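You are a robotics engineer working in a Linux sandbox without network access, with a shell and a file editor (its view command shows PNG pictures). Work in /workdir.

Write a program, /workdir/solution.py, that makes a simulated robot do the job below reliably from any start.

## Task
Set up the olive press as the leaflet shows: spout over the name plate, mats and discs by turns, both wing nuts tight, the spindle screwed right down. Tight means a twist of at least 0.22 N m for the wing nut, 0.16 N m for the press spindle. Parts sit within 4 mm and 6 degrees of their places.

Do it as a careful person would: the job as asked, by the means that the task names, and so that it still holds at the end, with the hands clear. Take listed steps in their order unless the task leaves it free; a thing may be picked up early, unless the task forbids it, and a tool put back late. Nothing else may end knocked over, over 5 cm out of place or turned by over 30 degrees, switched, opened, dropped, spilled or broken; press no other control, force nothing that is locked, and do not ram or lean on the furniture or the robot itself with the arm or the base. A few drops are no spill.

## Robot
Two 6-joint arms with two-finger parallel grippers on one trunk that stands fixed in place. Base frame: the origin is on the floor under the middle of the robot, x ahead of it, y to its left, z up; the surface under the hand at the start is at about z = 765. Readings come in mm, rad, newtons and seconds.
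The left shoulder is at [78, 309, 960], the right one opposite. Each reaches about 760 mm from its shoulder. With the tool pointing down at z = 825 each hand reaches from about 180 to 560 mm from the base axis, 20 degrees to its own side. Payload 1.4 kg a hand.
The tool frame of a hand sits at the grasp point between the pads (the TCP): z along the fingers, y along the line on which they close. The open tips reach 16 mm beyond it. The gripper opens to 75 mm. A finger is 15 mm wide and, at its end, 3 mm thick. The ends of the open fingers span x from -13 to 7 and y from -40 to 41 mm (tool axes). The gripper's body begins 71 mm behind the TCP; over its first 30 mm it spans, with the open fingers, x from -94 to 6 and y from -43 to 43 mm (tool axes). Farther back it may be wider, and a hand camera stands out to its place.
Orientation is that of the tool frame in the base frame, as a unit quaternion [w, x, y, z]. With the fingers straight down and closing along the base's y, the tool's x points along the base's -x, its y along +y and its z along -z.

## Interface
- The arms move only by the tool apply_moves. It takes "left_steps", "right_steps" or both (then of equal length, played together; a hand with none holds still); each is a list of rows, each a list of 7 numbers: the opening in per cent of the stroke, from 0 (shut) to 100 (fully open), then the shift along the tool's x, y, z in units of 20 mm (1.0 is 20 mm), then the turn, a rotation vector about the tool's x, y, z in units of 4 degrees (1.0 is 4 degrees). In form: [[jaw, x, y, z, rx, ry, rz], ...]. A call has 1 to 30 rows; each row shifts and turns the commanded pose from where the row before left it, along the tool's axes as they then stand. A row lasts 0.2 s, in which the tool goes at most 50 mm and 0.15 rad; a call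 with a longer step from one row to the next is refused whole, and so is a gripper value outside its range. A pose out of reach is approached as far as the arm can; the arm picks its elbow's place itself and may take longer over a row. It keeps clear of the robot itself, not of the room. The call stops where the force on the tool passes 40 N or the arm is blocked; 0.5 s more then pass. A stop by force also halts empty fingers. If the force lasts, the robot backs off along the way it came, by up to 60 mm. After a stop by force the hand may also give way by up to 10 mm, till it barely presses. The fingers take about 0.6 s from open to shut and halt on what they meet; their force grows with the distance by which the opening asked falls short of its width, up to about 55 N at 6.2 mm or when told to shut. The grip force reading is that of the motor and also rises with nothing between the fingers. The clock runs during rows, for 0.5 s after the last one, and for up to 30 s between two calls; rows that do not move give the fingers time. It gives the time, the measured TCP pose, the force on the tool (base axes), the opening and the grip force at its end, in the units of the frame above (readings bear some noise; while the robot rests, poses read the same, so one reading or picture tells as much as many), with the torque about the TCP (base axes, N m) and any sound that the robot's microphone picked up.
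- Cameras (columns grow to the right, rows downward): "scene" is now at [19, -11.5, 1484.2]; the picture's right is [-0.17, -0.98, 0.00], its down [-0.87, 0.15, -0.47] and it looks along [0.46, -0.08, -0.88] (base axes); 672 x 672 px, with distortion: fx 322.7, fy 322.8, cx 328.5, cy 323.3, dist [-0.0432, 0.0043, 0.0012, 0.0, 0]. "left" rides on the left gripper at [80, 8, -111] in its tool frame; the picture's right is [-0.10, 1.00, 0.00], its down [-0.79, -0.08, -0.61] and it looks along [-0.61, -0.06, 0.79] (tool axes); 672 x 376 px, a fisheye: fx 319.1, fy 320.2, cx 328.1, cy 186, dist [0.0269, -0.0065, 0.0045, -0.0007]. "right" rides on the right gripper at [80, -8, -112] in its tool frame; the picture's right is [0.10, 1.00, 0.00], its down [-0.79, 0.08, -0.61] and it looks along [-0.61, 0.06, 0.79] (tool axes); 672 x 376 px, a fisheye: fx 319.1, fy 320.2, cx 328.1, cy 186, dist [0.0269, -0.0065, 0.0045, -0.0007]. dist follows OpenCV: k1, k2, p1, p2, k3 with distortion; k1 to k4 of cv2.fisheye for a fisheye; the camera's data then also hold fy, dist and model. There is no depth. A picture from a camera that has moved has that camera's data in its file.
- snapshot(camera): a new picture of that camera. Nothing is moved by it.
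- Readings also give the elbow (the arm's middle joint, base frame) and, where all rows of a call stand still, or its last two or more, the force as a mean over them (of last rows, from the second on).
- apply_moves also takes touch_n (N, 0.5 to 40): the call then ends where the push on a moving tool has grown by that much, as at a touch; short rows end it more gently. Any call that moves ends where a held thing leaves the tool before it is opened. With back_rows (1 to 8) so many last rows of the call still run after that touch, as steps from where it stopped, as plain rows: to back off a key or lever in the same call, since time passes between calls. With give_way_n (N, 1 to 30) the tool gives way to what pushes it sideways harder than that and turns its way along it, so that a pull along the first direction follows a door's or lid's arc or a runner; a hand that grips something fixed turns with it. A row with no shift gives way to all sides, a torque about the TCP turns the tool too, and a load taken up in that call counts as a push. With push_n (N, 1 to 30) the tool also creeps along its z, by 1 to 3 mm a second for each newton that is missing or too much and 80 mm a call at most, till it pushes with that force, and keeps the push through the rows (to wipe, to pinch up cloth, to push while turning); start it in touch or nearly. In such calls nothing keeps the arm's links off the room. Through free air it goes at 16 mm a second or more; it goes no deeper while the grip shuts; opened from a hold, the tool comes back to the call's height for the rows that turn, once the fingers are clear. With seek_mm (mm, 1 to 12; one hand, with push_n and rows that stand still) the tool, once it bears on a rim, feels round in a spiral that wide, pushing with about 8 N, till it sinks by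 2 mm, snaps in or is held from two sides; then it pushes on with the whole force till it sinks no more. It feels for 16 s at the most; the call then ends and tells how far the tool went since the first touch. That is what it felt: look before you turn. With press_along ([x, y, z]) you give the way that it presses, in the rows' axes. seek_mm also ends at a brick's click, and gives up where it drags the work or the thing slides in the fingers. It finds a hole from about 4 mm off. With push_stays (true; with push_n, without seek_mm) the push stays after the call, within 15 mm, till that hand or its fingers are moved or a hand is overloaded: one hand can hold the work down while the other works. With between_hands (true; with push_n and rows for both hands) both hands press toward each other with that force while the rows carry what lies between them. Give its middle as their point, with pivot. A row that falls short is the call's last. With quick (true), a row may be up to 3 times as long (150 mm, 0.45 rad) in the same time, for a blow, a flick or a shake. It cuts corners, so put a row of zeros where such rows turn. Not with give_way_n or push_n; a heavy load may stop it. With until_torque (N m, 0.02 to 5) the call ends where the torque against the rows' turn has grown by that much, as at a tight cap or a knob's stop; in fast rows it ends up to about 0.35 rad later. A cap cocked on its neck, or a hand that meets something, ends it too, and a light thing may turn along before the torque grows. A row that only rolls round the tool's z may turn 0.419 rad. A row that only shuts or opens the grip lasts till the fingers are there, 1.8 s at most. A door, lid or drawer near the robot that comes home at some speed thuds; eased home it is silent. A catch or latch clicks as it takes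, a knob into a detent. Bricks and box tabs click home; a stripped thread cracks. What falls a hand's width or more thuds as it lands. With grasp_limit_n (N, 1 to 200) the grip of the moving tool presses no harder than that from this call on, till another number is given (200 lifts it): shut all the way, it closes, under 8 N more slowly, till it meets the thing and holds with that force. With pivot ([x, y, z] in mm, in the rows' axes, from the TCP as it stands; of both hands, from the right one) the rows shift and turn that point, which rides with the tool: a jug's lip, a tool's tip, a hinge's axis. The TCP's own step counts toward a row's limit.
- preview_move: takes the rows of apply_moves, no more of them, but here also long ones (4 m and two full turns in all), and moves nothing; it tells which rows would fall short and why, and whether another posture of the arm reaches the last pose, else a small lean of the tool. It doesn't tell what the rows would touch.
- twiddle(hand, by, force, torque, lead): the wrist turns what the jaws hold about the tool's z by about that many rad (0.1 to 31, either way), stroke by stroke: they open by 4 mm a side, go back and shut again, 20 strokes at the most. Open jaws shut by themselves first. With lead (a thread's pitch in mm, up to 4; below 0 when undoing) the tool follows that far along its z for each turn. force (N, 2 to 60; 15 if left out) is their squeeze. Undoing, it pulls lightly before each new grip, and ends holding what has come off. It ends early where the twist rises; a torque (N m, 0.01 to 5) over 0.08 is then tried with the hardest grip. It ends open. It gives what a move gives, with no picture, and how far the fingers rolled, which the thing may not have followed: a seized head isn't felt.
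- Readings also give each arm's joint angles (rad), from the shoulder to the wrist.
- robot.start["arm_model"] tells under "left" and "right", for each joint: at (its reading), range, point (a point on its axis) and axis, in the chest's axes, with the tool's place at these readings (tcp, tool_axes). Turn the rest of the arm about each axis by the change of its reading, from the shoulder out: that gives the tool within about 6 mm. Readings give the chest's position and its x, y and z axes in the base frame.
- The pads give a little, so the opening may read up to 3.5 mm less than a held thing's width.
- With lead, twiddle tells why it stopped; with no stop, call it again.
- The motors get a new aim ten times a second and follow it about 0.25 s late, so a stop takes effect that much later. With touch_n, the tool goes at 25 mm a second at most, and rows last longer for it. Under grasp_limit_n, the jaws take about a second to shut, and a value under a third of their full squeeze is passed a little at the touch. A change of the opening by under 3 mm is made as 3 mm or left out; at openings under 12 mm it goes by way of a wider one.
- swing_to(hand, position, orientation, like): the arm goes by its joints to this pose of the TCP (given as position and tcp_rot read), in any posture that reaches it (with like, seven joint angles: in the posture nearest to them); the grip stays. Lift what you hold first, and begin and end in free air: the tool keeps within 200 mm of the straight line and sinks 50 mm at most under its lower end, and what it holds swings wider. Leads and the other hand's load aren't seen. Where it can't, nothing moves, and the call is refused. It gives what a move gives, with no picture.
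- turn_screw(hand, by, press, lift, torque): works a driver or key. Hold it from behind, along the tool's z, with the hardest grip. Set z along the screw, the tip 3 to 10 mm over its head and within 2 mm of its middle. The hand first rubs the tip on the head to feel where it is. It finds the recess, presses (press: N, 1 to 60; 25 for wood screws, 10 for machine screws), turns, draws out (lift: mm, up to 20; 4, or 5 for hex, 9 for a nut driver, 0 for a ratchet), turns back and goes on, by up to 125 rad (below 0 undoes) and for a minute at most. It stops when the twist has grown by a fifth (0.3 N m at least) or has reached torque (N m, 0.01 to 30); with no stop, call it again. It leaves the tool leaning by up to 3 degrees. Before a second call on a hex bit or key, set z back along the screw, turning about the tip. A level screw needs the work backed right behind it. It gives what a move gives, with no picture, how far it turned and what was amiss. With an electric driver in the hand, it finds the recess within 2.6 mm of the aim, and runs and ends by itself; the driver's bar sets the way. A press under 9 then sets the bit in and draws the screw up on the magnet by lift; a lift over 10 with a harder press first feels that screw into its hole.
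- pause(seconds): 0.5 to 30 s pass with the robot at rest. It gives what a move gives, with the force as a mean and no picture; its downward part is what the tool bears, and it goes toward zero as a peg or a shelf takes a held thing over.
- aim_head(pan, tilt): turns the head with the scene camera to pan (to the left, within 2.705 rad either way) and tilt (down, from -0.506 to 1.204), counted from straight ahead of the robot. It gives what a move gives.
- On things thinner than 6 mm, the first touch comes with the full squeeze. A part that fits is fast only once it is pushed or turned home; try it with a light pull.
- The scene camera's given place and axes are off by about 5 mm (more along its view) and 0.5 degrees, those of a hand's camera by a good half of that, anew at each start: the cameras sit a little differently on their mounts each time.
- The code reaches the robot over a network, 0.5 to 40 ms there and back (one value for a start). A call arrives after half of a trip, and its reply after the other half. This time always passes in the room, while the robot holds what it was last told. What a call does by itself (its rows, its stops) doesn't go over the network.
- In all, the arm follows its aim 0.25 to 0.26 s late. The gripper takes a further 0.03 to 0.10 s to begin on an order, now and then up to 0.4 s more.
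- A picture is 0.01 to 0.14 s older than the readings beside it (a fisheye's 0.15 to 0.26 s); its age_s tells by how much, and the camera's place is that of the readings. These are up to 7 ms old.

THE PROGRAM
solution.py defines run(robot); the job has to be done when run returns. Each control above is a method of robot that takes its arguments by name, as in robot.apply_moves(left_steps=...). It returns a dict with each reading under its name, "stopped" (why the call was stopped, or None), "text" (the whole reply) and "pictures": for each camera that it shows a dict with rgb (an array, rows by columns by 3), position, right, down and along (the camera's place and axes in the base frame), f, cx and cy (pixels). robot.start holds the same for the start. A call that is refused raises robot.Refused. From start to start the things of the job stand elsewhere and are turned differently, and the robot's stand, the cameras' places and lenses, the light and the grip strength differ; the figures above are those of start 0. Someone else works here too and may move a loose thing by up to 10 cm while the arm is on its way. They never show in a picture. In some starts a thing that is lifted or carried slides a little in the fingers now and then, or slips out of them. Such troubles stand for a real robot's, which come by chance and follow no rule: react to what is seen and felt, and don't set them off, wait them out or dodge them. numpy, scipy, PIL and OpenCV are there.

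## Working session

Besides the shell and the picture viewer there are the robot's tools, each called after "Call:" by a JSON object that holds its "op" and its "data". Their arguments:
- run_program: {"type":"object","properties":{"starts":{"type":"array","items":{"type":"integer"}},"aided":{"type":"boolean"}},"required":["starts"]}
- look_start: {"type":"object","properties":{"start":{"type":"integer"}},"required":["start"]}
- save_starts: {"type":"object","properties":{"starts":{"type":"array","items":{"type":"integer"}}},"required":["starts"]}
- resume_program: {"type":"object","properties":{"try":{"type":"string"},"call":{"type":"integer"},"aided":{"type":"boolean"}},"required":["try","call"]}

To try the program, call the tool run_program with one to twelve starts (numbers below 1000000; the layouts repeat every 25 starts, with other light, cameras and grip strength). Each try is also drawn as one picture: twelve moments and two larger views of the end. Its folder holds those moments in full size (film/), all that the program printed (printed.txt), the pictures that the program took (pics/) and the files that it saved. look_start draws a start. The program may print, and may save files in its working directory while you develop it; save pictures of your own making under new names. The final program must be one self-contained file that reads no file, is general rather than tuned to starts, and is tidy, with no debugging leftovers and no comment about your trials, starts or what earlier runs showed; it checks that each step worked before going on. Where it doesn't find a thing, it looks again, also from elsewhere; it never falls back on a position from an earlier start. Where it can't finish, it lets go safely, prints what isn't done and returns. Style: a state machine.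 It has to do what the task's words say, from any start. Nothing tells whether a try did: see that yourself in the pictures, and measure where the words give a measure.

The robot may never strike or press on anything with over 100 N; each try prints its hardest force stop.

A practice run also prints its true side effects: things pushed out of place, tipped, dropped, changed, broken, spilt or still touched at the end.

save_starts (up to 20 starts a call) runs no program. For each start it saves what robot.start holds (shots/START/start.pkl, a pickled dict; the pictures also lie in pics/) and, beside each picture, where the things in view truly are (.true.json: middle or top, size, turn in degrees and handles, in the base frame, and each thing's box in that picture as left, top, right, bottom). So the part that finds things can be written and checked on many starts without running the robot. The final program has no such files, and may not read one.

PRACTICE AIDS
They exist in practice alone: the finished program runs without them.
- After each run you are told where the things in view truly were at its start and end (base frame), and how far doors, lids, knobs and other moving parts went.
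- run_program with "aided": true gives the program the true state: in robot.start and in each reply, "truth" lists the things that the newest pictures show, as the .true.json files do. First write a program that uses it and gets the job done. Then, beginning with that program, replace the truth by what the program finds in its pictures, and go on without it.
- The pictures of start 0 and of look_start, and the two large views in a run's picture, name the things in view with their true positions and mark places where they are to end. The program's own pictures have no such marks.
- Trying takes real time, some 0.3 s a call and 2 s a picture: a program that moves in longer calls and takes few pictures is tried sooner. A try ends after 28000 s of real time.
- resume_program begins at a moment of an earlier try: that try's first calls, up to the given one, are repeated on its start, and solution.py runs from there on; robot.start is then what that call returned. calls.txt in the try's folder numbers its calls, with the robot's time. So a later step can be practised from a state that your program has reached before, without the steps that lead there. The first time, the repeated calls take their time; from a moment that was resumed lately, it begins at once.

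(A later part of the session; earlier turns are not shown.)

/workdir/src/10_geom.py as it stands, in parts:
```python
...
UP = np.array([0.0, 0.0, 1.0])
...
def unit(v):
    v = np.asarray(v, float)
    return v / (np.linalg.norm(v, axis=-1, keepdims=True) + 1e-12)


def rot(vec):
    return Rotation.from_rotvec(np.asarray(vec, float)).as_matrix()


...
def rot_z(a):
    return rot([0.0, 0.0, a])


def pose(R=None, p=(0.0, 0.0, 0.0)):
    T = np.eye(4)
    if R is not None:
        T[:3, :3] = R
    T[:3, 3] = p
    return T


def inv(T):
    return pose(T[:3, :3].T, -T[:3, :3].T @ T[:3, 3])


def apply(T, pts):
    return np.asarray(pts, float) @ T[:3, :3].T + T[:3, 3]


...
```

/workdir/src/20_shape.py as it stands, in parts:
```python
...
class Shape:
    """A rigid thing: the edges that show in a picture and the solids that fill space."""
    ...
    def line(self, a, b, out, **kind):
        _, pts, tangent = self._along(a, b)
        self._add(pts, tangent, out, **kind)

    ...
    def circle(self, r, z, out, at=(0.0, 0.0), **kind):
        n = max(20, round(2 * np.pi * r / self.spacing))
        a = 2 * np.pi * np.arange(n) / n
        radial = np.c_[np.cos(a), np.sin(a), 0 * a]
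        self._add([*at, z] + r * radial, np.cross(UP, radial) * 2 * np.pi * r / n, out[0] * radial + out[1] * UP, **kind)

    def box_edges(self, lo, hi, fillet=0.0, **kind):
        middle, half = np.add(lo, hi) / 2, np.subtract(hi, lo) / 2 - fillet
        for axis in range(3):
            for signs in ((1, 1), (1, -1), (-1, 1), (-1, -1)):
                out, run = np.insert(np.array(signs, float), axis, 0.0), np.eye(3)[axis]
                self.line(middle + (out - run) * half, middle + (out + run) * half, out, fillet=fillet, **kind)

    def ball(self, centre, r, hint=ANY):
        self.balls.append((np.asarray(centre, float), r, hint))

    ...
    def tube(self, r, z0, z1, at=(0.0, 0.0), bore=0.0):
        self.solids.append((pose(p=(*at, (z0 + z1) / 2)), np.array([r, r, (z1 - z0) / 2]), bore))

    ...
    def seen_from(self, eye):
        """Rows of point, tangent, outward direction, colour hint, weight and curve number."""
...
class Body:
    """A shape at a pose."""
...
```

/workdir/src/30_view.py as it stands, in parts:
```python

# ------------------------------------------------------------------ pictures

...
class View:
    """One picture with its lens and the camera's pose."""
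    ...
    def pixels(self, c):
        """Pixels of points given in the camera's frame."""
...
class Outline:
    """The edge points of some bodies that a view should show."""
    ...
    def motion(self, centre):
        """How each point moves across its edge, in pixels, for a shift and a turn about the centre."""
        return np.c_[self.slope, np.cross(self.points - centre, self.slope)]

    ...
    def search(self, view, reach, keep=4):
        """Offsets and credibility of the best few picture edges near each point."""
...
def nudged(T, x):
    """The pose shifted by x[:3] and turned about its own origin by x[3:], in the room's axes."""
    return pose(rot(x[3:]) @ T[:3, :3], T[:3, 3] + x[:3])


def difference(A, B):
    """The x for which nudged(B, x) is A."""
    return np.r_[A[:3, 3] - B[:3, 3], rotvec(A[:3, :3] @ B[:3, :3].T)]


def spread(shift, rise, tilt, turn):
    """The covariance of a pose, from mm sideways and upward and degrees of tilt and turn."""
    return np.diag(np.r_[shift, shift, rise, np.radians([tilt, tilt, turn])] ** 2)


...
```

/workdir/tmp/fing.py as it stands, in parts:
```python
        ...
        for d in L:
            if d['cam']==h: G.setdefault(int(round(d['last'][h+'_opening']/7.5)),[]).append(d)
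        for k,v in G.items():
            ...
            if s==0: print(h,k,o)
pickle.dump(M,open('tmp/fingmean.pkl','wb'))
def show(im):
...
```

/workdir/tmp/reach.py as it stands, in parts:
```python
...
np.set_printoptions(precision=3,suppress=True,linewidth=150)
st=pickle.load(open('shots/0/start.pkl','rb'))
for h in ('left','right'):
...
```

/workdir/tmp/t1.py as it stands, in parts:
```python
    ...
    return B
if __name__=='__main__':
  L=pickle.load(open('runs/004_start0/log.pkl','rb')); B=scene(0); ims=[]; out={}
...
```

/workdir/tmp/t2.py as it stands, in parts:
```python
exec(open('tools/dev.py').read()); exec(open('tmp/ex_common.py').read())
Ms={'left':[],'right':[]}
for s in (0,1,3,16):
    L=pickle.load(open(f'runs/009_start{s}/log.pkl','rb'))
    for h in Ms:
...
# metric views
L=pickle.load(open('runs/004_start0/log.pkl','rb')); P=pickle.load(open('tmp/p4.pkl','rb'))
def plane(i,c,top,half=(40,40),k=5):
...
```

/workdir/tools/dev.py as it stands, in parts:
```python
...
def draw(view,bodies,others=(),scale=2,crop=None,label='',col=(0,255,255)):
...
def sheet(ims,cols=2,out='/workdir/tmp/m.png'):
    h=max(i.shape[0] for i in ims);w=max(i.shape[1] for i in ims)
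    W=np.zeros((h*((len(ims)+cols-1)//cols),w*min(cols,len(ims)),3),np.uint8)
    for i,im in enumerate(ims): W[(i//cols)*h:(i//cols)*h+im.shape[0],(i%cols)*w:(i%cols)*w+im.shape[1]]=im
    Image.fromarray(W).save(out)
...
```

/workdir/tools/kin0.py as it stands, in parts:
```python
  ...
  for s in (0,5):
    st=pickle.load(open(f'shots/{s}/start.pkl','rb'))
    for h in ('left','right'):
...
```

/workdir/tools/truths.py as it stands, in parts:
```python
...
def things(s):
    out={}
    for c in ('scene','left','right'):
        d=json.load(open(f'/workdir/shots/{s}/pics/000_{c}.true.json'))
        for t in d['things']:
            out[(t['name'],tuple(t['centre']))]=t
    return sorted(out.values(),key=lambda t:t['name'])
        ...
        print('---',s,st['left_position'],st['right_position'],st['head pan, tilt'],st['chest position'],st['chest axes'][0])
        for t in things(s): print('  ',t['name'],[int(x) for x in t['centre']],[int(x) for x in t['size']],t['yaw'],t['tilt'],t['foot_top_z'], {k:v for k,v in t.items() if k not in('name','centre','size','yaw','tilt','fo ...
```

View /workdir/tmp/m.png

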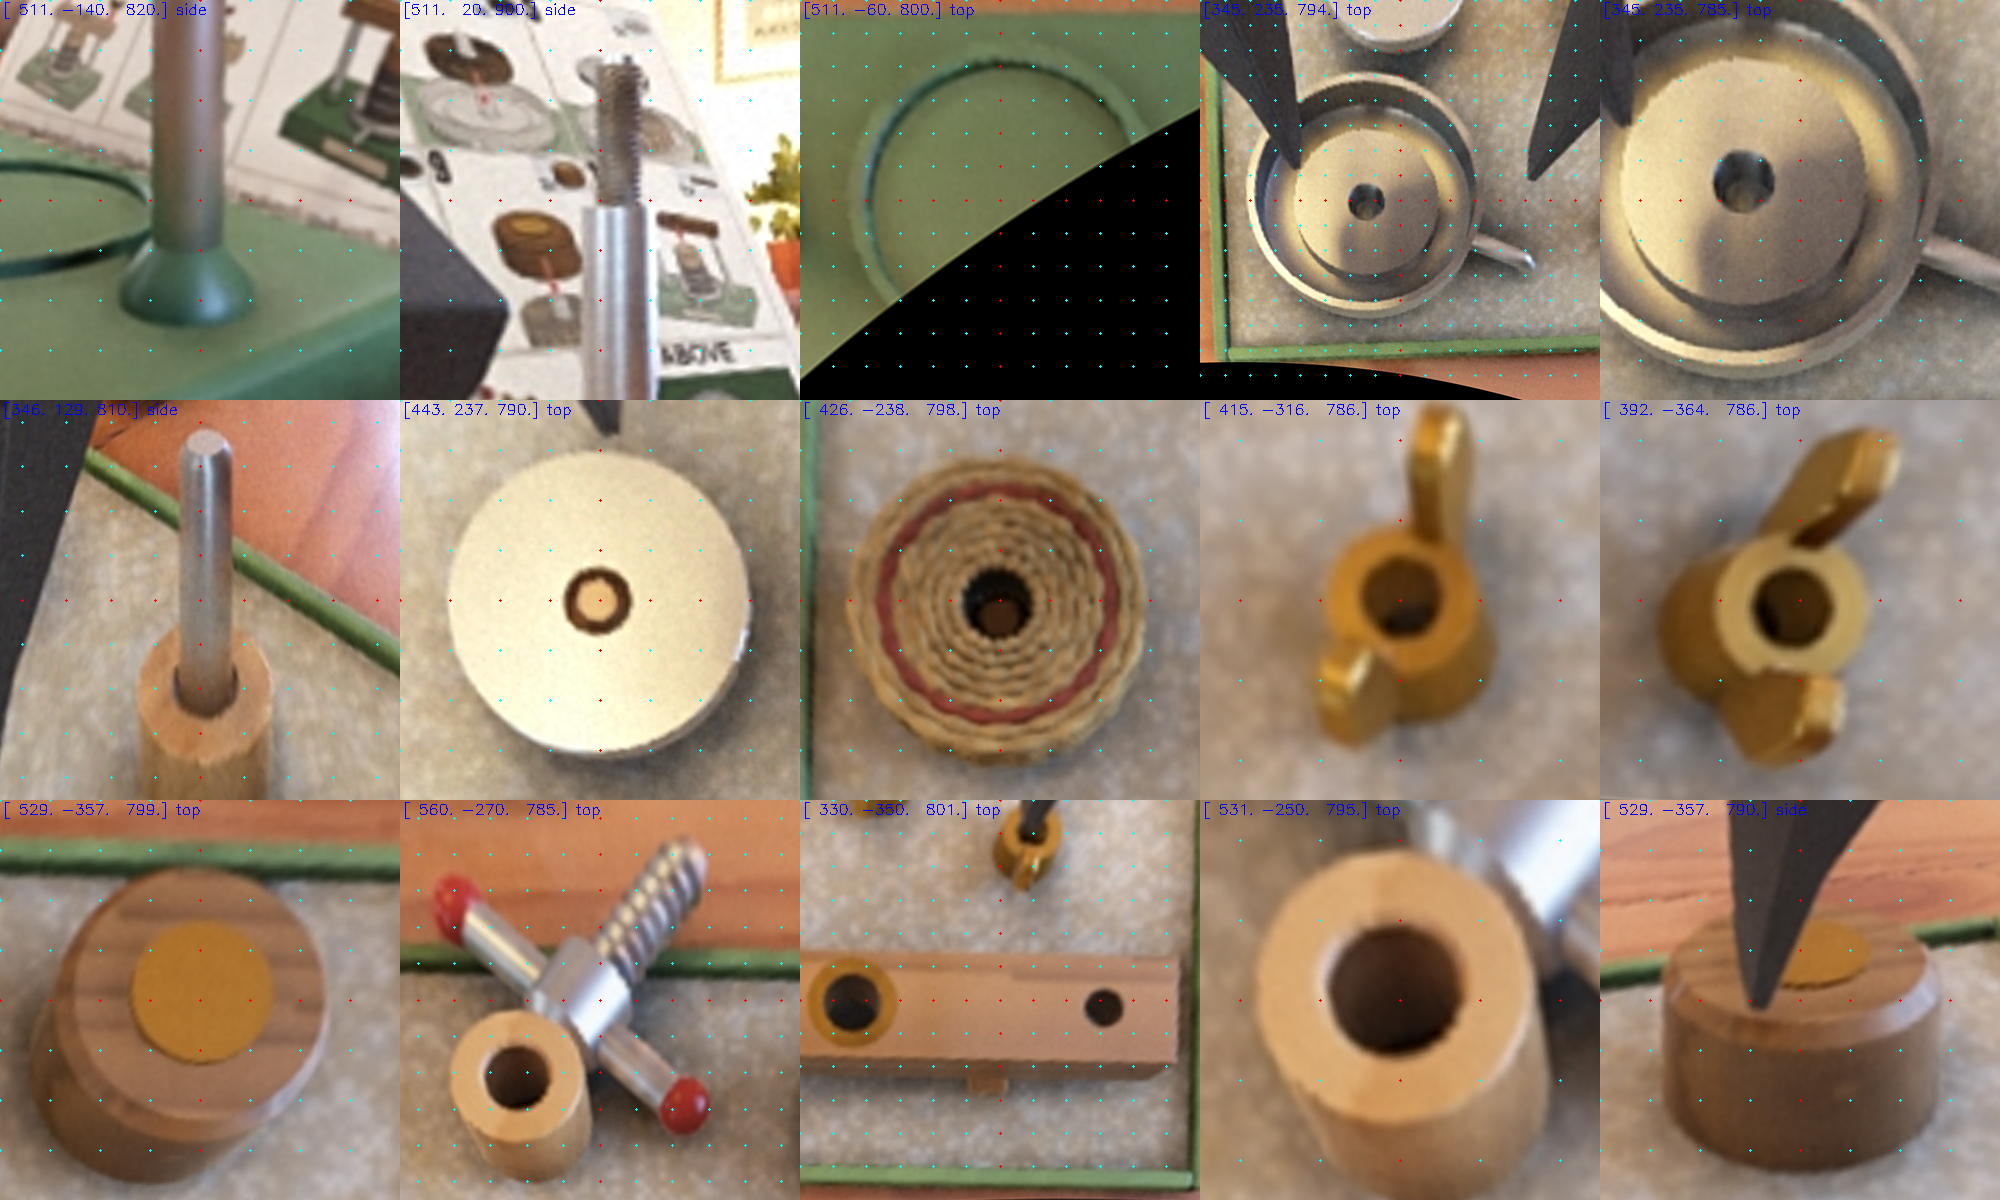

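```bash
cd /workdir; cat > tmp/hand_fit.py <<'E'
exec(open('tools/dev.py').read())
from scipy.spatial import cKDTree
MOUNT={'left':[79.2349,8.7899,-111.3214,-0.4964,-0.5472,1.6007],'right':[81.1863,-7.6262,-112.1232,-0.5334,-0.4835,1.4146]}
D=dict(x0=6.,y0=1.2,z0=11.,x1=6.,y1=6.2,x2=6.,y2=23.,bx0=-4.5,bx1=-48.,by=2.,y3=23.5,sz=-66.,sy=35.,rz=-78.5,ry=0)
def hand(D,op,side):
    s=Shape(3); g=op/2
    for k in(1,-1):
        kw=dict(hint=DARK,span=0,rim=0)
        s.line((D['x0'],k*(g+D['y0']),10),(D['x1'],k*(g+D['y1']),-16),(0,k,0),**kw)
        s.line((D['x1'],k*(g+D['y1']+D['ry']),-16),(D['x2'],k*(g+D['y2']),-54),(0,k,0),**kw)
        if op>30:
            s.line((D['bx0'],k*g,10),(D['bx1'],k*(g+D['by']),-32),(-1,0,1),**kw)
        s.spacing=0.6
        s.line((D['x0']-(0 if op<30 else 1),k*(g-0.3),D['z0']),(D['x0'],k*(g+1),D['z0']),(0,0,1),crease=6,**kw); s.spacing=3
    if op>30: s.line((-5,side*(-g+8),D['sz']),(-5,side*(-g+28),D['sz']),(0,0,1),**kw)
    return s
if __name__=='__main__':
  M=pickle.load(open('tmp/fingmean.pkl','rb'))
  views=[]
  st=pickle.load(open('shots/0/start.pkl','rb'))
  for (s,h,k),(im,op) in M.items():
    v=View(dict(st['pictures'][h],rgb=im)); views.append(((s,h),v,op))
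  for s in range(25):
    st=pickle.load(open(f'shots/{s}/start.pkl','rb'))
    for h in MOUNT: views.append(((s,h),View(st['pictures'][h]),st[h+'_opening']))
  keys=sorted(set(k for k,_,_ in views)); nom={k:pose(rot(MOUNT[k[1]][3:]),MOUNT[k[1]][:3]) for k in keys}; cur={k:v.copy() for k,v in nom.items()}
  names=list(D); D0=dict(D)
  for it,reach in enumerate((20,12,6,4,3,2,2,2)):
    n=len(names)+6*len(keys); H=np.zeros((n,n)); b=np.zeros(n); res=[]
    for k,v,op in views:
        v.T=cur[k]; side=1 if k[1]=='right' else -1; sh=hand(D,op,side); o=Outline(v,[Body('h',sh,np.eye(4))])
        r0=sh.seen_from(v.T[:3,3]); idx=cKDTree(r0[:,:3]).query(o.points)[1]
        J=np.zeros((len(idx),n))
        for j,nm in enumerate(names):
            r1=hand({**D,nm:D[nm]+1e-4},op,side).seen_from(v.T[:3,3])
            if len(r1)==len(r0): J[:,j]=np.sum((r1-r0)[idx,:3]*o.slope,1)*1e4
        i=len(names)+6*keys.index(k); J[:,i:i+6]=-o.motion(v.T[:3,3])
        off,cr=o.search(v,reach); w=max(reach/2.5,.8); m=cr*np.exp(-.5*(off/w)**2); m*=(o.weight/(m.sum(1)+.1)/w**2)[:,None]
        H+=(J.T*m.sum(1))@J; b+=J.T@(m*off).sum(1); res.append(np.sqrt((m*off**2).sum()/m.sum()))
    for j,nm in enumerate(names): H[j,j]+=1/9; b[j]-=(D[nm]-D0[nm])/9
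    for i,k in enumerate(keys):
        P=np.linalg.inv(spread(1.5,1.5,.3,.3)); s=slice(len(names)+6*i,len(names)+6*i+6); H[s,s]+=P; b[s]-=P@difference(cur[k],nom[k])
    x=np.linalg.solve(H,b)
    for j,nm in enumerate(names): D[nm]+=x[j]
    for i,k in enumerate(keys): cur[k]=nudged(cur[k],x[len(names)+6*i:][:6])
    print(it,np.mean(res),np.max(res))
  print({k:round(float(v),2) for k,v in D.items()}); print(np.sqrt(np.diag(np.linalg.inv(H)))[:len(names)])
  E=np.array([difference(cur[k],nom[k])*[1,1,1,57.3,57.3,57.3] for k in keys]); print(E.mean(0),E.std(0)); print(E[:8])
  pickle.dump(cur,open('tmp/mounts.pkl','wb'))
E
python3 tmp/hand_fit.py
```

```text
0 6.013409963785313 10.07812381608634
1 2.5057958433189516 5.3250236305308105
2 1.5372408825255168 2.8248710847978153
3 1.2162663601301147 2.512601807698104
4 0.8808349248830822 1.764358622323977
5 0.5747225747479718 1.4033633721537448
6 0.47273965250900185 1.3263055085916131
7 0.44741299737921847 1.2697325567760698
{'x0': 7.16, 'y0': 2.55, 'z0': 13.05, 'x1': 7.3, 'y1': 7.25, 'x2': 7.83, 'y2': 22.9, 'bx0': -10.02, 'bx1': -45.27, 'by': 1.72, 'y3': 23.5, 'sz': -69.89, 'sy': 35.0, 'rz': -78.5, 'ry': 0.47}
[0.24 0.08 0.25 0.23 0.07 0.23 0.12 0.26 0.44 0.07 3.   0.25 3.   3.   0.06]
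[ 0.04 -0.57  0.11 -0.14  0.01  0.03] [2.36 1.48 2.81 0.18 0.2  0.16]
[[ 1.93 -0.99 -0.93 -0.35 -0.01 -0.02]
 [ 0.96 -0.22  2.28 -0.17  0.03  0.06]
 [-0.03  1.03 -0.69 -0.22 -0.12 -0.23]
 [-0.57  1.21 -3.9   0.04 -0.27  0.3 ]
 [ 1.26 -1.07  0.21 -0.12  0.15  0.02]
 [-5.86 -0.95  4.66 -0.24 -0.16  0.3 ]
 [-0.62 -0.83  0.95 -0.36 -0.04 -0.2 ]
 [ 0.43  2.15  1.53 -0.11 -0.05 -0.23]]
```

```bash
cd /workdir; sed -i 's/spread(1.5,1.5,.3,.3)/spread(2.5,2.5,.3,.3)/; s/(20,12,6,4,3,2,2,2)/(20,12,12,6,6,4,4,3,3,2,2,2)/' tmp/hand_fit.py; cat >> tmp/hand_fit.py <<'E'
  ims=[]
  for i in list(np.argsort(res)[-2:])+[0,1]:
    k,v,op=views[i]; v.T=cur[k]; v.rgb=255*(v.rgb/255)**.6
    ims.append(draw(v,[Body('h',hand(D,op,1 if k[1]=='right' else -1),np.eye(4))],scale=2.2,label=f'{k} {op} {res[i]:.2f}')[:540,280:1240])
    print(k,op,res[i])
  sheet(ims)
E
python3 tmp/hand_fit.py | tail -16
```

```text
11 0.46002639255465344 1.2653569976934111
{'x0': 7.05, 'y0': 2.61, 'z0': 13.54, 'x1': 7.14, 'y1': 7.43, 'x2': 7.73, 'y2': 23.07, 'bx0': -10.53, 'bx1': -45.55, 'by': 1.71, 'y3': 23.5, 'sz': -69.51, 'sy': 35.0, 'rz': -78.5, 'ry': 0.52}
[0.36 0.1  0.36 0.35 0.08 0.35 0.16 0.41 0.56 0.07 3.   0.39 3.   3.   0.08]
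[ 0.02 -0.64  0.28 -0.11  0.01 -0.  ] [2.37 1.61 3.16 0.19 0.2  0.16]
[[ 1.79 -0.95 -0.52 -0.35  0.01 -0.01]
 [ 0.81 -0.28  2.77 -0.18  0.04  0.04]
 [-0.19  1.07 -0.28 -0.21 -0.09 -0.22]
 [-0.74  1.21 -3.51  0.04 -0.23  0.3 ]
 [ 1.15 -1.12  0.77 -0.12  0.14  0.01]
 [-6.06 -1.08  5.2  -0.26 -0.13  0.26]
 [-0.78 -0.87  1.35 -0.37 -0.01 -0.21]
 [ 0.28  2.16  1.99 -0.11 -0.03 -0.22]]
(0, 'right') 0.0 1.1321206836091413
(3, 'left') 0.0 1.2653569976934111
(0, 'right') 74.83000000000001 0.2297453845748315
(0, 'right') 0.0 1.1321206836091413
```

View /workdir/tmp/m.png

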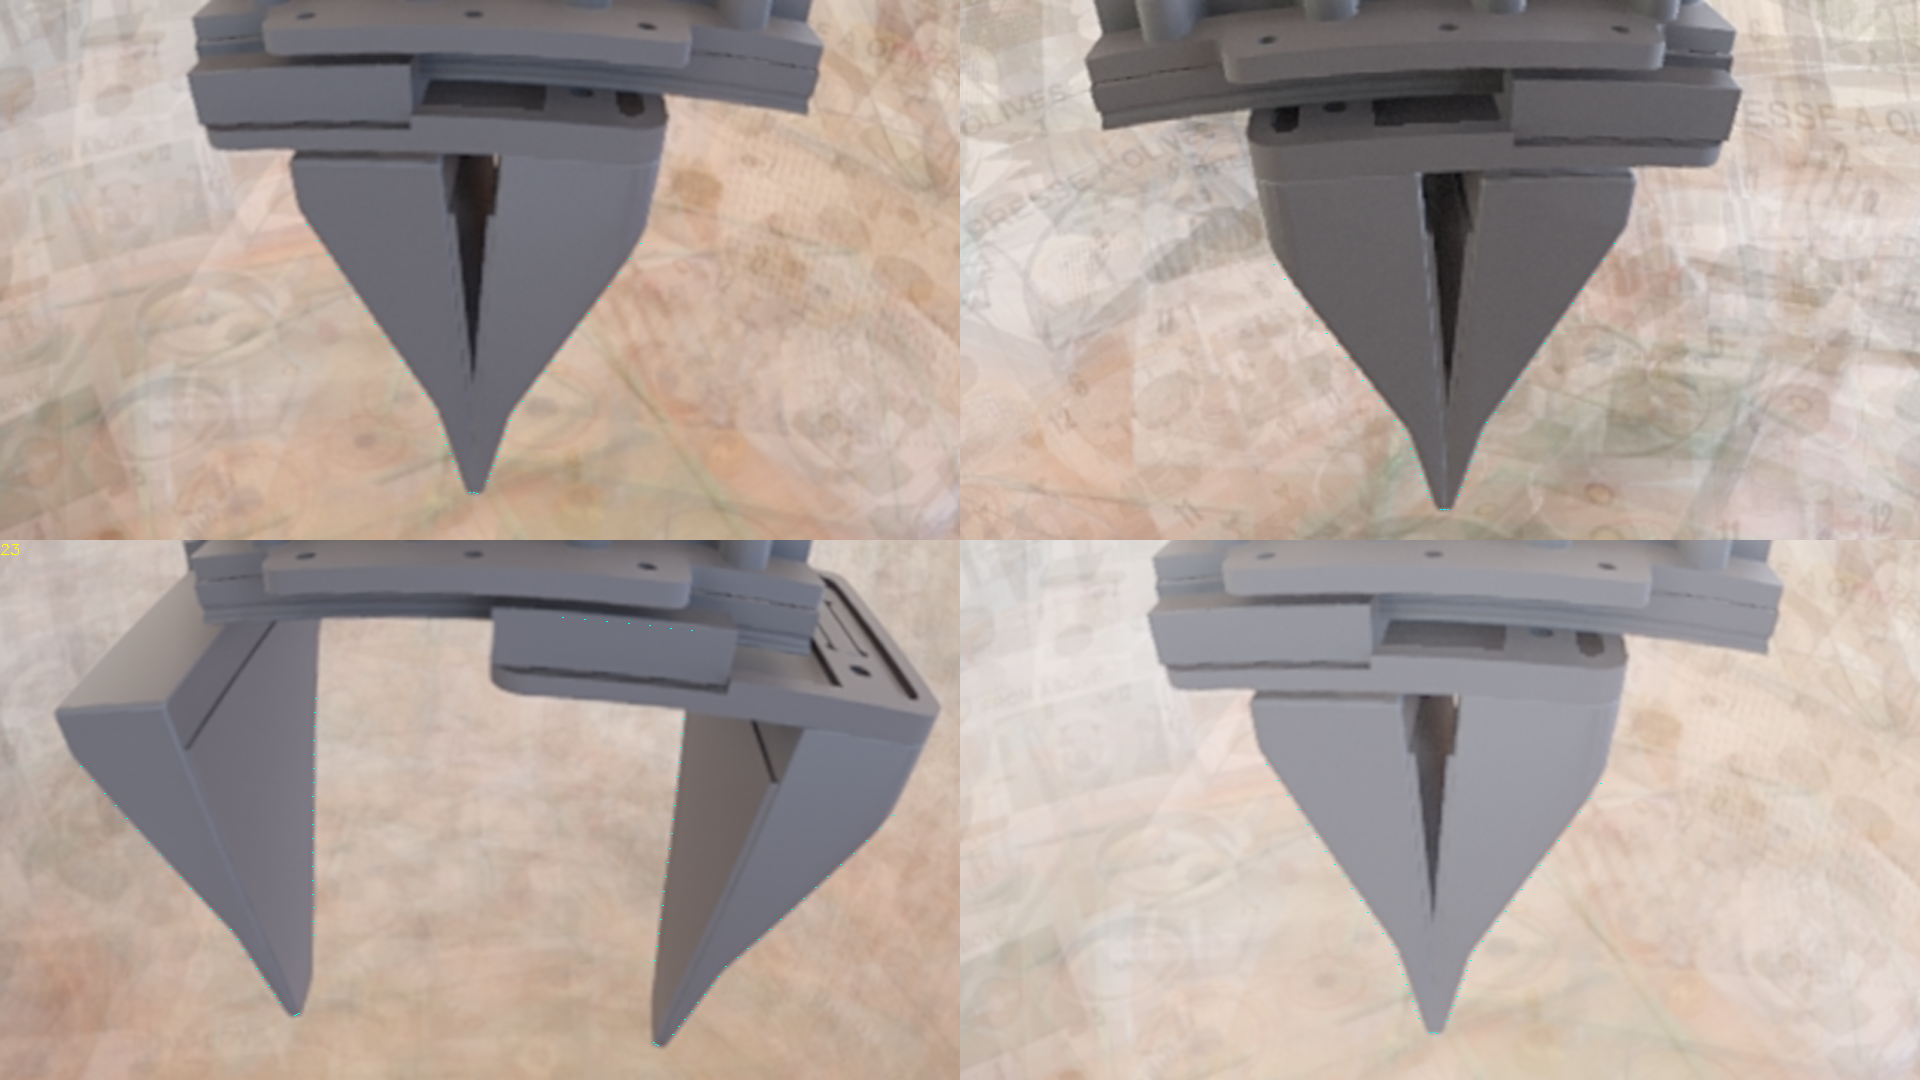

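```bash
cd /workdir; python3 - <<'E'
s=open('tmp/hand_fit.py').read()
s=s.replace("    if op>30: s.line((-5,side*(-g+8),D['sz']),(-5,side*(-g+28),D['sz']),(0,0,1),**kw)","    s.line((6,side*(-g+16),D['sz']),(6,side*(-g+30),D['sz']),(0,0,1),crease=3,**kw)\n    if op>70: s.line((4,side*2,D['rz']),(4,side*14,D['rz']),(0,0,1),crease=3,**kw)\n    s.line((6,side*(D['sy']-g),-69),(6,side*(D['sy']-g),-74),(0,side,0),crease=3,**kw)")
s=s.replace("views.append(((s,h),v,op))","op>55 and views.append(((s,h),v,op))").replace("sz=-66.","sz=-65.5").replace("rz=-78.5","rz=-76.").replace("x0=6.,y0=1.2,z0=11.,x1=6.,y1=6.2,x2=6.,y2=23.,bx0=-4.5,bx1=-48.","x0=7.,y0=2.6,z0=13.5,x1=7.,y1=7.4,x2=7.,y2=23.,bx0=-8.,bx1=-47.")
s=s[:s.index("  ims=[]")]
open('tmp/hand_fit.py','w').write(s)
E
python3 tmp/hand_fit.py | tail -13
```

```text
10 0.358580685678233 0.8806440141684836
11 0.3563550589428395 0.8675158737479999
{'x0': 7.36, 'y0': 2.89, 'z0': 13.33, 'x1': 6.67, 'y1': 8.49, 'x2': 7.72, 'y2': 23.79, 'bx0': -8.77, 'bx1': -46.62, 'by': 2.26, 'y3': 23.5, 'sz': -64.01, 'sy': 34.86, 'rz': -73.54, 'ry': 0.76}
[0.37 0.23 0.46 0.33 0.19 0.39 0.37 0.35 0.71 0.14 3.   0.38 0.05 0.37 0.1 ]
[ 0.78 -0.53  0.04 -0.12  0.    0.04] [2.57 1.45 2.75 0.21 0.31 0.2 ]
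[[ 3.1  -0.76 -2.21 -0.32  0.    0.  ]
 [ 2.2  -0.61  1.78 -0.29 -0.1   0.02]
 [ 0.95  1.59 -1.87 -0.11 -0.05 -0.11]
 [ 1.31  0.95 -0.45 -0.12 -1.37  0.31]
 [ 2.13 -1.3  -0.48 -0.16  0.18 -0.09]
 [-5.16 -0.82  4.27 -0.21 -0.13  0.39]
 [ 0.45  0.02  0.83 -0.14 -0.21 -0.  ]
 [ 1.53  2.08  0.89 -0.14 -0.11 -0.21]]
```

```bash
cd /workdir; sed -i 's/op>55 and/op>70 and/; /if op>70: s.line/d; s/sz=-65.5/sz=-64./' tmp/hand_fit.py; echo "  print(np.sort(res)[-12:], np.abs(E).max(0))" >> tmp/hand_fit.py; python3 tmp/hand_fit.py | tail -13
```

```text
11 0.34748599001848307 0.9706491656526152
{'x0': 6.65, 'y0': 2.92, 'z0': 13.54, 'x1': 6.37, 'y1': 8.08, 'x2': 7.85, 'y2': 22.81, 'bx0': -9.76, 'bx1': -46.81, 'by': 2.09, 'y3': 23.5, 'sz': -64.13, 'sy': 34.9, 'rz': -76.0, 'ry': 0.7}
[0.44 0.27 0.49 0.44 0.27 0.54 0.54 0.41 0.96 0.2  3.   0.41 0.06 3.   0.12]
[ 0.08 -0.53  0.03 -0.14  0.    0.05] [2.52 1.45 2.91 0.19 0.3  0.19]
[[ 2.25 -0.8  -1.78 -0.34 -0.01  0.02]
 [ 1.25 -0.47  2.19 -0.21 -0.07  0.01]
 [ 0.13  1.41 -1.48 -0.16 -0.05 -0.13]
 [ 0.45  1.2  -0.08 -0.05 -1.35  0.36]
 [ 1.33 -1.43 -0.06 -0.2   0.16 -0.1 ]
 [-5.84 -0.68  4.6  -0.18 -0.17  0.42]
 [-0.29 -0.01  1.24 -0.15 -0.23  0.02]
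 [ 0.78  1.97  1.28 -0.15 -0.12 -0.27]]
[0.36 0.36 0.37 0.37 0.38 0.4  0.56 0.87 0.88 0.95 0.96 0.97] [6.7  3.63 6.48 0.52 1.35 0.54]
```

```bash
cd /workdir; sed -i "/D\['sz'\]/d; /D\['sy'\]/d" tmp/hand_fit.py; python3 tmp/hand_fit.py | tail -13 | sed -n '1,4p;13p'
cat > tmp/pm.py <<'E'
MOUNT={'left':[79.2349,8.7899,-111.3214,-0.4964,-0.5472,1.6007],'right':[81.1863,-7.6262,-112.1232,-0.5334,-0.4835,1.4146]}
DIM=dict(
tray=dict(ox=120.,oy=150.,w=4.,top=13.,f=1.2,lo=0.3,hx=0.,hy=0.),
base=dict(hx=60.,hy=105.,lo=5.,top=36.,f=3.,py=76.,pr=7.,sh=132.,tr=4.8,ri=40.5,ro=44.5,rt=39.,cr=13.,ct=46.,cr2=8.,topr=4.2,lw=35.,l0=10.,l1=29.),
pan=dict(ro=47.,ri=43.,top=20.5,pr=29.,pz=15.,hr=7.2,fz=6.,br=47.,bz=4.,sz=8.,sr=3.5,sz2=8.),
pin=dict(r=6.,tr=4.2,top=72.),
disc=dict(r=30.,h=5.,hr=6.7,f=.8),
mat=dict(r=30.,h=13.,f=2.,r0=21.5,r1=24.,hr=6.7,rz=13.,lo=0.),
block=dict(r=28.,sh=23.,tr=25.,h=26.,br=14.,lo=0.),
beam=dict(hx=16.,hy=97.,h=20.,f=.5,py=76.,hr=5.6,cr=8.5,br=13.,lo=0.),
nut=dict(r0=10.5,r1=9.2,h=13.,hr=5.,wx=15.,wz=16.5,wr=5.5,t=2.6,wz0=3.),
spindle=dict(bx=38.,bz=50.,br=7.5,r=6.,hr=12.,h0=40.,h1=61.,sr=7.6,f=1.5,tipr=5.),
holder=dict(r=17.,h=22.,hr=8.7),
cup=dict(r=15.,h=18.,hr=7.))
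def m_tray(d):
    s=Shape(6); f=d['f']
    for sx in(1,-1):
        for (a,b,ex) in ((np.array([1,0,0.]),np.array([0,1,0.]),(d['ox'],150)),(np.array([0,1,0.]),np.array([1,0,0.]),(d['oy'],120))):
            a=a*sx
            for r,z,out,ff in((ex[0]-f,d['top']-f,a+UP,f),(ex[0]-d['w']+f,d['top']-f,UP-a,f),(ex[0]-f,d['lo']+f,a-UP,f),(ex[0]-d['w'],8,-a-UP,0)):
                s.line(a*r+b*(ex[1]-6)+UP*z,a*r-b*(ex[1]-6)+UP*z,out,hint=GREEN,crease=0,fillet=ff,rim=1 if out[2]>0 else .4)
    s.box((-119,-149,0),(119,149,8)); return s
def m_base(d):
    s=Shape(4); s.box_edges((-d['hx'],-d['hy'],d['lo']),(d['hx'],d['hy'],d['top']),fillet=d['f'],hint=GREEN,crease=0); s.box((-59,-104,6),(59,104,35))
    s.circle(d['ri'],d['rt'],(-1,1)); s.circle(d['ro'],d['rt'],(1,1))
    c=[(-60.2,-d['lw'],d['l0']),(-60.2,d['lw'],d['l0']),(-60.2,d['lw'],d['l1']),(-60.2,-d['lw'],d['l1'])]
    for i,o in enumerate(((0,0,-1),(0,1,0),(0,0,1),(0,-1,0))): s.line(c[i],c[(i+1)%4],o,hint=LIGHT,span=0,rim=0)
    s.box((-60.4,-50,8),(0,50,33))
    for y in(-d['py'],d['py']):
        s.rod((0,y,50),(0,y,130),d['pr']); s.rod((0,y,134),(0,y,160),d['tr'],rim=.5); s.tube(7,35,132,(0,y)); s.tube(4.5,132,162,(0,y)); s.tube(10,35,41,(0,y))
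        s.circle(d['pr'],d['sh'],(1,1),(0,y)); s.circle(d['topr'],162,(1,1),(0,y)); s.circle(d['cr'],d['top'],(1,-1),(0,y),crease=0)
    return s
def m_pan(d):
    s=Shape(3); s.circle(d['ro'],d['top'],(1,1)); s.circle(d['ri'],d['top'],(-1,1)); s.circle(d['pr'],d['pz'],(1,1)); s.circle(d['hr'],d['pz'],(-1,1))
    s.circle(d['pr'],d['fz'],(1,-1),rim=.5); s.circle(d['br'],d['bz'],(1,-1)); s.rod((0,0,6),(0,0,20),d['ro']); s.rod((-49,0,d['sz']),(-70,0,d['sz2']),d['sr'])
    s.tube(47,5,20,bore=43.3); s.tube(28.5,0,14); s.tube(40,0,5); return s
def m_pin(d):
    s=Shape(2); s.rod((0,0,4),(0,0,68),d['r']); s.circle(d['tr'],d['top'],(1,1)); s.tube(6,4,68); s.tube(4,0,72); return s
def m_disc(d):
    s=Shape(3); f=d['f']; s.circle(d['r']-f,d['h']-f,(1,1),fillet=f,crease=.5); s.circle(d['r']-f,f,(1,-1),fillet=f); s.circle(d['hr'],d['h'],(-1,1)); s.tube(29.5,0,5,bore=7); return s
def m_mat(d):
    s=Shape(3); f=d['f']; s.circle(d['r']-f,d['h']-f,(1,1),fillet=f,crease=0); s.circle(d['r']-f,d['lo']+f,(1,-1),fillet=f,crease=0); s.circle(d['hr'],d['h'],(-1,1),hint=LIGHT)
    s.circle(d['r0'],d['rz'],(-1,0),hint=RED,span=0,rim=0); s.circle(d['r1'],d['rz'],(1,0),hint=RED,span=0,rim=0); s.tube(28.5,0.5,12,bore=7.3); return s
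def m_block(d):
    s=Shape(3); s.circle(d['r'],d['lo'],(1,-1)); s.circle(d['r'],d['sh'],(.92,.38),span=22.5); s.circle(d['tr'],d['h'],(.38,.92),span=22.5,crease=.3); s.rod((0,0,1),(0,0,22),d['r'])
    s.circle(d['br'],d['h']+.3,(1,0),hint=YELLOW,span=0,rim=0); s.tube(27.6,0.5,22.5); s.tube(24,22,25.5); return s
def m_beam(d):
    s=Shape(4); s.box_edges((-d['hx'],-d['hy'],d['lo']),(d['hx'],d['hy'],d['h']),fillet=d['f']); s.box((-15.5,-96.5,.5),(15.5,96.5,19.6))
    for y in(-d['py'],d['py']): s.circle(d['hr'],d['h'],(-1,1),(0,y),hint=LIGHT)
    s.circle(d['cr'],d['h'],(-1,1),hint=LIGHT); s.circle(d['br'],d['h'],(1,0),hint=YELLOW,span=0,rim=0); return s
def m_nut(d):
    s=Shape(2); s.circle(d['r0'],0,(1,-1),hint=YELLOW); s.circle(d['r1'],d['h'],(1,1)); s.circle(d['hr'],d['h'],(-1,1),hint=LIGHT); s.rod((0,0,0),(0,0,d['h']),d['r0'],d['r1'],hint=YELLOW)
    s.tube(9,0,12.5,bore=5.3); s.tube(10,0,4,bore=5.3)
    for k in(1,-1):
        a=np.radians(np.linspace(-40,140,7)); P=[(9.5,d['wz0'])]+[(d['wx']+(d['wr']-1)*np.cos(x),d['wz']+(d['wr']-1)*np.sin(x)) for x in a]+[(8,13.5)]
        for (x0,z0),(x1,z1) in zip(P,P[1:]):
            n=unit([k*(z1-z0),0,x0-x1])
            for y in(1,-1): s.line((k*x0,y*(d['t']-1),z0),(k*x1,y*(d['t']-1),z1),n+[0,y,0],fillet=1,crease=0,hint=YELLOW)
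        s.box((min(k*9,k*16),-2,10),(max(k*9,k*16),2,17))
    return s
def m_spindle(d):
    s=Shape(2); f=d['f']
    for k in(1,-1): s.rod((k*13,0,d['bz']),(k*32,0,d['bz']),d['r']); s.ball((k*d['bx'],0,d['bz']),d['br'],RED)
    s.rod((0,0,42),(0,0,58),d['hr']); s.circle(d['hr']-f,d['h1']-f,(1,1),fillet=f); s.circle(d['hr'],d['h0'],(1,-1)); s.rod((0,0,5),(0,0,38),d['sr'],rim=.5); s.circle(d['tipr'],0,(1,-1))
    s.tube(11.4,41,60); s.tube(7,4,40); s.solids.append((pose(rot([0,np.pi/2,0]),(0,0,50)),np.array([5.6,5.6,42]),0.)); return s
def m_holder(d):
    s=Shape(3); s.circle(d['r'],d['h'],(1,1)); s.circle(d['r'],0,(1,-1),hint=YELLOW); s.circle(d['hr'],d['h'],(-1,1),hint=LIGHT); s.rod((0,0,1),(0,0,17),d['r']); s.tube(d['r']-.2,0,d['h']-.2,bore=d['hr']); return s
m_cup=m_holder
def mask_hand(view,h,mount,op):
    g=op/2; side=1 if h=='right' else -1; m=np.zeros(view.rgb.shape[:2],np.uint8); hulls=[]
    for k in(1,-1):
        secs=[[(x,k*(g+y),z) for x in xs for y in ys] for xs,ys,z in(((7,-5),(0,3),14),((7,-34),(0,8.5),-16),((7.5,-65),(2,23.5),-54),((7,-70),(3,24),-72))]
        hulls+=[a+b for a,b in zip(secs,secs[1:])]
    hulls.append([(x,side*y,z) for x in(6,-20) for y in(-g-20,36-g) for z in(-64,-80)])
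    hulls.append([(x,y,z) for x in(5,-90) for y in(-40,0,40) for z in(-73,-120)])
    for H in hulls: cv2.fillConvexPoly(m,cv2.convexHull(view.pixels(apply(inv(mount),H)).round().astype(np.int32)),1)
    y,x=np.indices(m.shape); m|=np.hypot(x-view.centre[0],y-view.centre[1])>352
    m[:1]=m[-1:]=1;m[:,:1]=m[:,-1:]=1
    view.free=1-cv2.dilate(m,np.ones((7,7),np.uint8))
NAMES={'press part tray':'tray','olive press base':'base','oil pan':'pan','centre pin':'pin','steel disc':'disc','filled olive mat':'mat','pressing block':'block','cross beam':'beam','wing nut':'nut','press spindle':'spindle'}
E
cat > tmp/ba.py <<'E'
exec(open('tools/dev.py').read()); exec(open('tmp/pm.py').read())
sys.path.insert(0,'tools'); from truths import things
from scipy.spatial import cKDTree
import copy
def build(): return {k:globals()['m_'+k](DIM[k]) for k in DIM}
def scene(s,SH):
    B=[]
    for t in things(s):
        k=NAMES.get(t['name'])
        if not k: continue
        yaw=np.radians(t['yaw']+(90 if k in('base','pan','beam') else 0)); T=pose(rot_z(yaw),[*t['centre'][:2],t['foot_top_z'][0]]); cov=spread(.35,.3 if k in('mat','disc') else .02,.01,.35)
        if k=='pan': T=T@pose(p=(15,0,0)); cov=spread(1,.02,.01,.35)
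        if t['tilt']>1:
            b=Body('x',Shape(),T); b.shape.tube(70 if k=='spindle' else 105,0,30); b.fixed=1
        else: b=Body(k,SH[k],T); b.fixed=0
        b.T0=b.T.copy(); b.cov=cov; B.append(b)
        if k=='pin' or (k=='spindle' and t['tilt']<1):
            n='cup' if k=='pin' else 'holder'; b=Body(n,SH[n],T); b.T0=T.copy(); b.cov=spread(1,.02,.01,.01); b.fixed=0; B.append(b)
    return [b for b in B if not b.fixed],[b for b in B if b.fixed]
if __name__=='__main__':
  D0=copy.deepcopy(DIM); SH=build(); mounts=pickle.load(open('tmp/mounts.pkl','rb')); S={s:scene(s,SH) for s in(0,1,3,16)}; V=[]
  for s in S:
    L=pickle.load(open(f'runs/009_start{s}/log.pkl','rb'))
    if s==0: L+=[d for d in pickle.load(open('runs/004_start0/log.pkl','rb')) if not d['tag'].startswith('leaf')]
    for d in L:
        if d['cam']!='scene': V.append([s,d,None,0])
  def mk(e):
    s,d,T,_=e; v=View(d['pic']); h=d['cam']; mask_hand(v,h,mounts[s,h],d['last'][h+'_opening']); l=LENS[s,h]; v.focal=v.focal*(1+l[0]); v.centre=v.centre+l[1:3]
    if T is not None: v.T=T
    return v
  LENS={(s,h):np.zeros(3) for s in S for h in MOUNT}
  names=[(k,n) for k in DIM for n in DIM[k]]; allb=[b for s in S for b in S[s][0]]; nd=len(names); nl=nd+6*len(allb); n=nl+3*len(LENS)
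  for it,reach in enumerate((6,5,4,3,3,2,2)):
    SH=build(); SD={(k,m):globals()['m_'+k]({**DIM[k],m:DIM[k][m]+1e-4}) for k,m in names}
    for b in allb: b.shape=SH[b.name]
    H=np.zeros((n,n)); g=np.zeros(n); stat={}
    for e in V:
        v=mk(e); B,O=S[e[0]]
        if it<2: 
            G=[b for b in B if b.name in('tray','base')]; fit(v,G,[None]*3,spread(10,10,3,3),[b for b in B+O if b not in G],(40,20,10))
        sc,am,_=fit(v,B,[None]*len(B),spread(10,10,3,3),O,(6,3) if it<2 else (2,)); e[2]=v.T; e[3]=(sc@am/(am.sum()+1),am.sum())
        if e[3][0]<.45 or e[3][1]<200: continue
        o=Outline(v,B,O); J=np.zeros((len(o.uv),n+6)); J[:,n:]=-o.motion(v.T[:3,3])
        j=nl+3*list(LENS).index((e[0],e[1]['cam'])); J[:,j]=np.sum((o.uv-v.centre)*o.normal,1); J[:,j+1:j+3]=o.normal
        off,cr=o.search(v,reach); w=max(reach/2.5,.8); m=cr*np.exp(-.5*(off/w)**2); fnd=m.max(1); m*=(o.weight/(m.sum(1)+.1)/w**2/9)[:,None]
        for i,b in enumerate(B):
            sel=np.where(o.owner==i)[0]
            if not len(sel): continue
            j=nd+6*allb.index(b); J[sel,j:j+6]=o.motion(b.p)[sel]; eye=apply(inv(b.T),v.T[:3,3]); r0=b.shape.seen_from(eye); idx=cKDTree(apply(b.T,r0[:,:3])).query(o.points[sel])[1]
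            for j,(k,mm) in enumerate(names):
                if k==b.name:
                    r1=SD[k,mm].seen_from(eye)
                    if len(r1)==len(r0):
                        dd=np.sum(((r1-r0)[idx,:3]@b.T[:3,:3].T)*o.slope[sel],1)*1e4
                        if np.abs(dd).max()<40: J[sel,j]=dd
            for c in set(o.curve[sel]):
                q=sel[o.curve[sel]==c]; stat[b.name,c]=stat.get((b.name,c),0)+np.array([o.weight[q].sum(),(o.weight*fnd)[q].sum(),m[q].sum(),(m*off)[q].sum(),(m*off**2)[q].sum()])
        use=np.where(np.abs(J).max(0)>0)[0]; Ju=J[:,use]; A=(Ju.T*m.sum(1))@Ju; a=Ju.T@(m*off).sum(1); Kk=A[:-6,-6:]@np.linalg.inv(A[-6:,-6:]); u=use[:-6]
        H[np.ix_(u,u)]+=A[:-6,:-6]-Kk@A[-6:,:-6]; g[u]+=a[:-6]-Kk@a[-6:]
    for j,(k,m) in enumerate(names): H[j,j]+=1/4; g[j]-=(DIM[k][m]-D0[k][m])/4
    for i,b in enumerate(allb): P=np.linalg.inv(b.cov); s=slice(nd+6*i,nd+6*i+6); H[s,s]+=P; g[s]-=P@difference(b.T,b.T0)
    for i,k in enumerate(LENS): P=np.diag([1e4,1,1]); s=slice(nl+3*i,nl+3*i+3); H[s,s]+=P; g[s]-=P@LENS[k]
    x=np.linalg.solve(H,g)*1.4
    for j,(k,m) in enumerate(names): DIM[k][m]+=x[j]
    for i,b in enumerate(allb): b.T=nudged(b.T,x[nd+6*i:][:6])
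    for i,k in enumerate(LENS): LENS[k]+=x[nl+3*i:][:3]
    print(it,np.percentile([e[3][0] for e in V],[5,25,50,75]),flush=True)
  sd=np.sqrt(np.diag(np.linalg.inv(H)))
  for k in DIM:
    print(k,' '.join(f'{m}={v:.2f}'+('?' if sd[names.index((k,m))]>.3 else '') for m,v in DIM[k].items()))
    if k!='nut': print('     ',' '.join(f'{c}:{v[1]/v[0]:.2f}/{v[3]/v[2]:+.1f}' for (kk,c),v in sorted(stat.items()) if kk==k))
  print({k:(v*[100,1,1]).round(2).tolist() for k,v in LENS.items()})
  for s in S:
    for b in S[s][0]:
        if b.name in('cup','holder','mat','disc','pan'):
            t=min((c for c in S[s][0] if c.name=='tray'),key=lambda c:np.linalg.norm(c.p-b.p)); print(b.name,apply(inv(t.T),b.p).round(1),end='')
    print()
  pickle.dump((DIM,[(s,{k:v for k,v in d.items() if k!='pic'},T,q) for s,d,T,q in V],{s:[(b.name,b.T) for b in S[s][0]] for s in S}),open('tmp/ba.pkl','wb'))
E
time python3 tmp/ba.py
```

```text
11 0.2812816552505952 0.3982559142856308
{'x0': 6.76, 'y0': 2.8, 'z0': 13.32, 'x1': 6.27, 'y1': 8.13, 'x2': 7.49, 'y2': 23.17, 'bx0': -9.71, 'bx1': -46.78, 'by': 2.08, 'y3': 23.5, 'sz': -64.0, 'sy': 35.0, 'rz': -76.0, 'ry': 0.71}
[0.46 0.27 0.49 0.47 0.28 0.59 0.58 0.42 0.98 0.21 3.   3.   3.   3.   0.12]
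[ 0.03 -0.58  0.04 -0.14  0.    0.03] [2.54 1.56 3.08 0.17 0.14 0.14]
[0.31 0.31 0.32 0.32 0.33 0.34 0.34 0.36 0.37 0.37 0.37 0.4 ] [6.82 3.92 6.19 0.49 0.38 0.37]
0 [0.43 0.48 0.5  0.54]
1 [0.53 0.57 0.6  0.62]
2 [0.47 0.53 0.55 0.59]
3 [0.51 0.55 0.59 0.62]
4 [0.53 0.58 0.61 0.64]
5 [0.5  0.56 0.59 0.63]
6 [0.54 0.59 0.62 0.67]
tray ox=120.26 oy=150.21 w=5.96 top=12.01 f=1.05 lo=0.51 hx=0.00? hy=0.00?
      0:0.76/+0.0 1:0.72/-0.0 2:0.85/-0.1 3:0.66/-0.0 4:0.83/-0.1 7:0.54/-0.3 8:0.81/+0.1 9:0.56/+0.3 10:0.79/+0.1 11:0.67/+0.1 12:0.84/+0.1 13:0.62/+0.0 14:0.70/-0.3 15:0.62/-0.1
base hx=60.27 hy=105.33 lo=1.71 top=35.66 f=8.09? py=75.10 pr=7.09 sh=131.29 tr=4.56 ri=39.60 ro=46.37 rt=35.83 cr=13.68 ct=46.00? cr2=8.00? topr=3.62 lw=43.15 l0=8.68 l1=25.72
      0:0.21/-0.5 1:0.84/-0.0 2:0.26/-0.4 3:0.82/+0.2 4:0.02/-1.3 6:0.74/-0.3 7:0.52/+0.0 8:0.88/-0.2 9:0.88/+0.1 10:0.69/-0.0 11:0.42/+0.2 12:0.37/-0.2 13:0.38/-0.2 14:0.89/+0.0 15:0.87/+0.1 16:0.90/+0.0 17:0.83/+0.0 18:0.65/+0.0 19:0.51/-0.0 20:0.44/+0.0 21:0.39/-0.1 22:0.21/+0.3 23:0.67/-0.1 24:0.50/+0.0 25:0.44/+0.1 26:0.33/-0.1 27:0.20/+0.4
pan ro=47.31 ri=43.57 top=20.12 pr=30.15 pz=13.54 hr=7.19? fz=12.99 br=43.55? bz=2.33? sz=11.18? sr=3.10 sz2=9.06?
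      0:0.69/-0.0 1:0.80/+0.0 2:0.63/+0.1 4:0.78/-0.1 5:0.41/+0.1 6:0.56/-0.3 7:0.67/-0.0
pin r=5.85 tr=4.29 top=71.29
      0:0.54/-0.0 1:0.59/+0.0
disc r=30.45 h=2.40 hr=5.73 f=4.28?
      0:0.56/+0.1 1:0.68/-0.1 2:0.57/+0.0
mat r=29.73 h=11.78 f=1.08 r0=21.76? r1=23.77? hr=6.27 rz=13.57? lo=-0.04
      0:0.55/+0.0 1:0.68/-0.0 2:0.67/+0.1
block r=27.59 sh=21.33 tr=27.96 h=21.75 br=14.00? lo=0.96
      0:0.78/-0.1 1:0.63/+0.1 2:0.56/+0.0 3:0.57/-0.2
beam hx=15.76 hy=96.92 h=19.14 f=-0.78? py=76.00? hr=5.60? cr=8.50? br=13.00? lo=0.25
      0:0.75/-0.1 1:0.71/-0.0 2:0.38/+0.1 3:0.62/-0.1 4:0.64/+0.1 5:0.52/-0.3 6:0.81/+0.1 7:0.55/-0.1 8:0.77/-0.2 9:0.39/-0.2 10:0.61/+0.0 11:0.46/-0.2
nut r0=9.25? r1=9.24 h=13.00? hr=4.39 wx=14.73 wz=16.04 wr=5.47 t=2.20 wz0=1.89?
spindle bx=38.82 bz=51.15 br=6.35 r=5.02 hr=11.86 h0=40.90 h1=57.39 sr=7.69 f=-0.44? tipr=5.00?
      0:0.64/+0.0 1:0.60/+0.0 2:0.54/-0.0 3:0.60/+0.1 4:0.54/-0.1 5:0.61/-0.0 7:0.49/+0.3 8:0.63/-0.3
holder r=16.39 h=21.57 hr=8.86
      0:0.48/-0.1 1:0.44/-0.3 2:0.25/+0.2 3:0.57/+0.1
cup r=14.82 h=17.39 hr=7.16
      0:0.58/+0.1 1:0.35/-0.2 2:0.78/+0.1 3:0.59/-0.1
{(0, 'left'): [-0.19, -0.16, 0.46], (0, 'right'): [0.13, 0.52, -0.06], (1, 'left'): [-0.04, -0.17, 0.09], (1, 'right'): [0.11, 0.74, -0.53], (3, 'left'): [-0.03, -0.01, 0.2], (3, 'right'): [-0.02, 0.98, -0.75], (16, 'left'): [-0.1, 0.68, 0.26], (16, 'right'): [0.13, 0.47, -0.3]}
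cup [ 69.7 -95.    8. ]mat [64.9 -5.1 20.1]mat [-35.2 100.4  19.9]mat [-70.4  -5.2  20.1]pan [-50.2 -88.1   8. ]disc [65.  95.1 20.6]disc [-35.2   5.1  20.3]
cup [ 69.5 -95.3   8. ]mat [64.8 -5.3 20. ]mat [-35.2  99.9  20. ]mat [-70.7  -5.5  19.8]pan [-50.3 -88.2   8. ]holder [-60.3  99.8   8. ]disc [64.9 94.8 20.4]disc [-35.3   4.8  20. ]
cup [ 69.7 -95.1   8. ]mat [64.9 -5.3 20.1]mat [-35.3  99.8  19.9]mat [-70.4  -5.2  19.9]pan [-50.3 -88.3   8. ]holder [-60.1  99.9   8. ]disc [64.9 94.9 20.3]disc [-35.3   4.7  20.1]
cup [ 69.7 -95.2   8. ]mat [64.9 -5.1 20. ]mat [-35.  100.2  19.8]mat [-70.3  -5.3  20.3]pan [  -2.  -103.2    8. ]holder [-60.  100.3   8. ]disc [65.2 95.1 20. ]disc [-35.1   5.   20.2]
real	4m50.619s
user	9m31.481s
sys	0m1.056s
```

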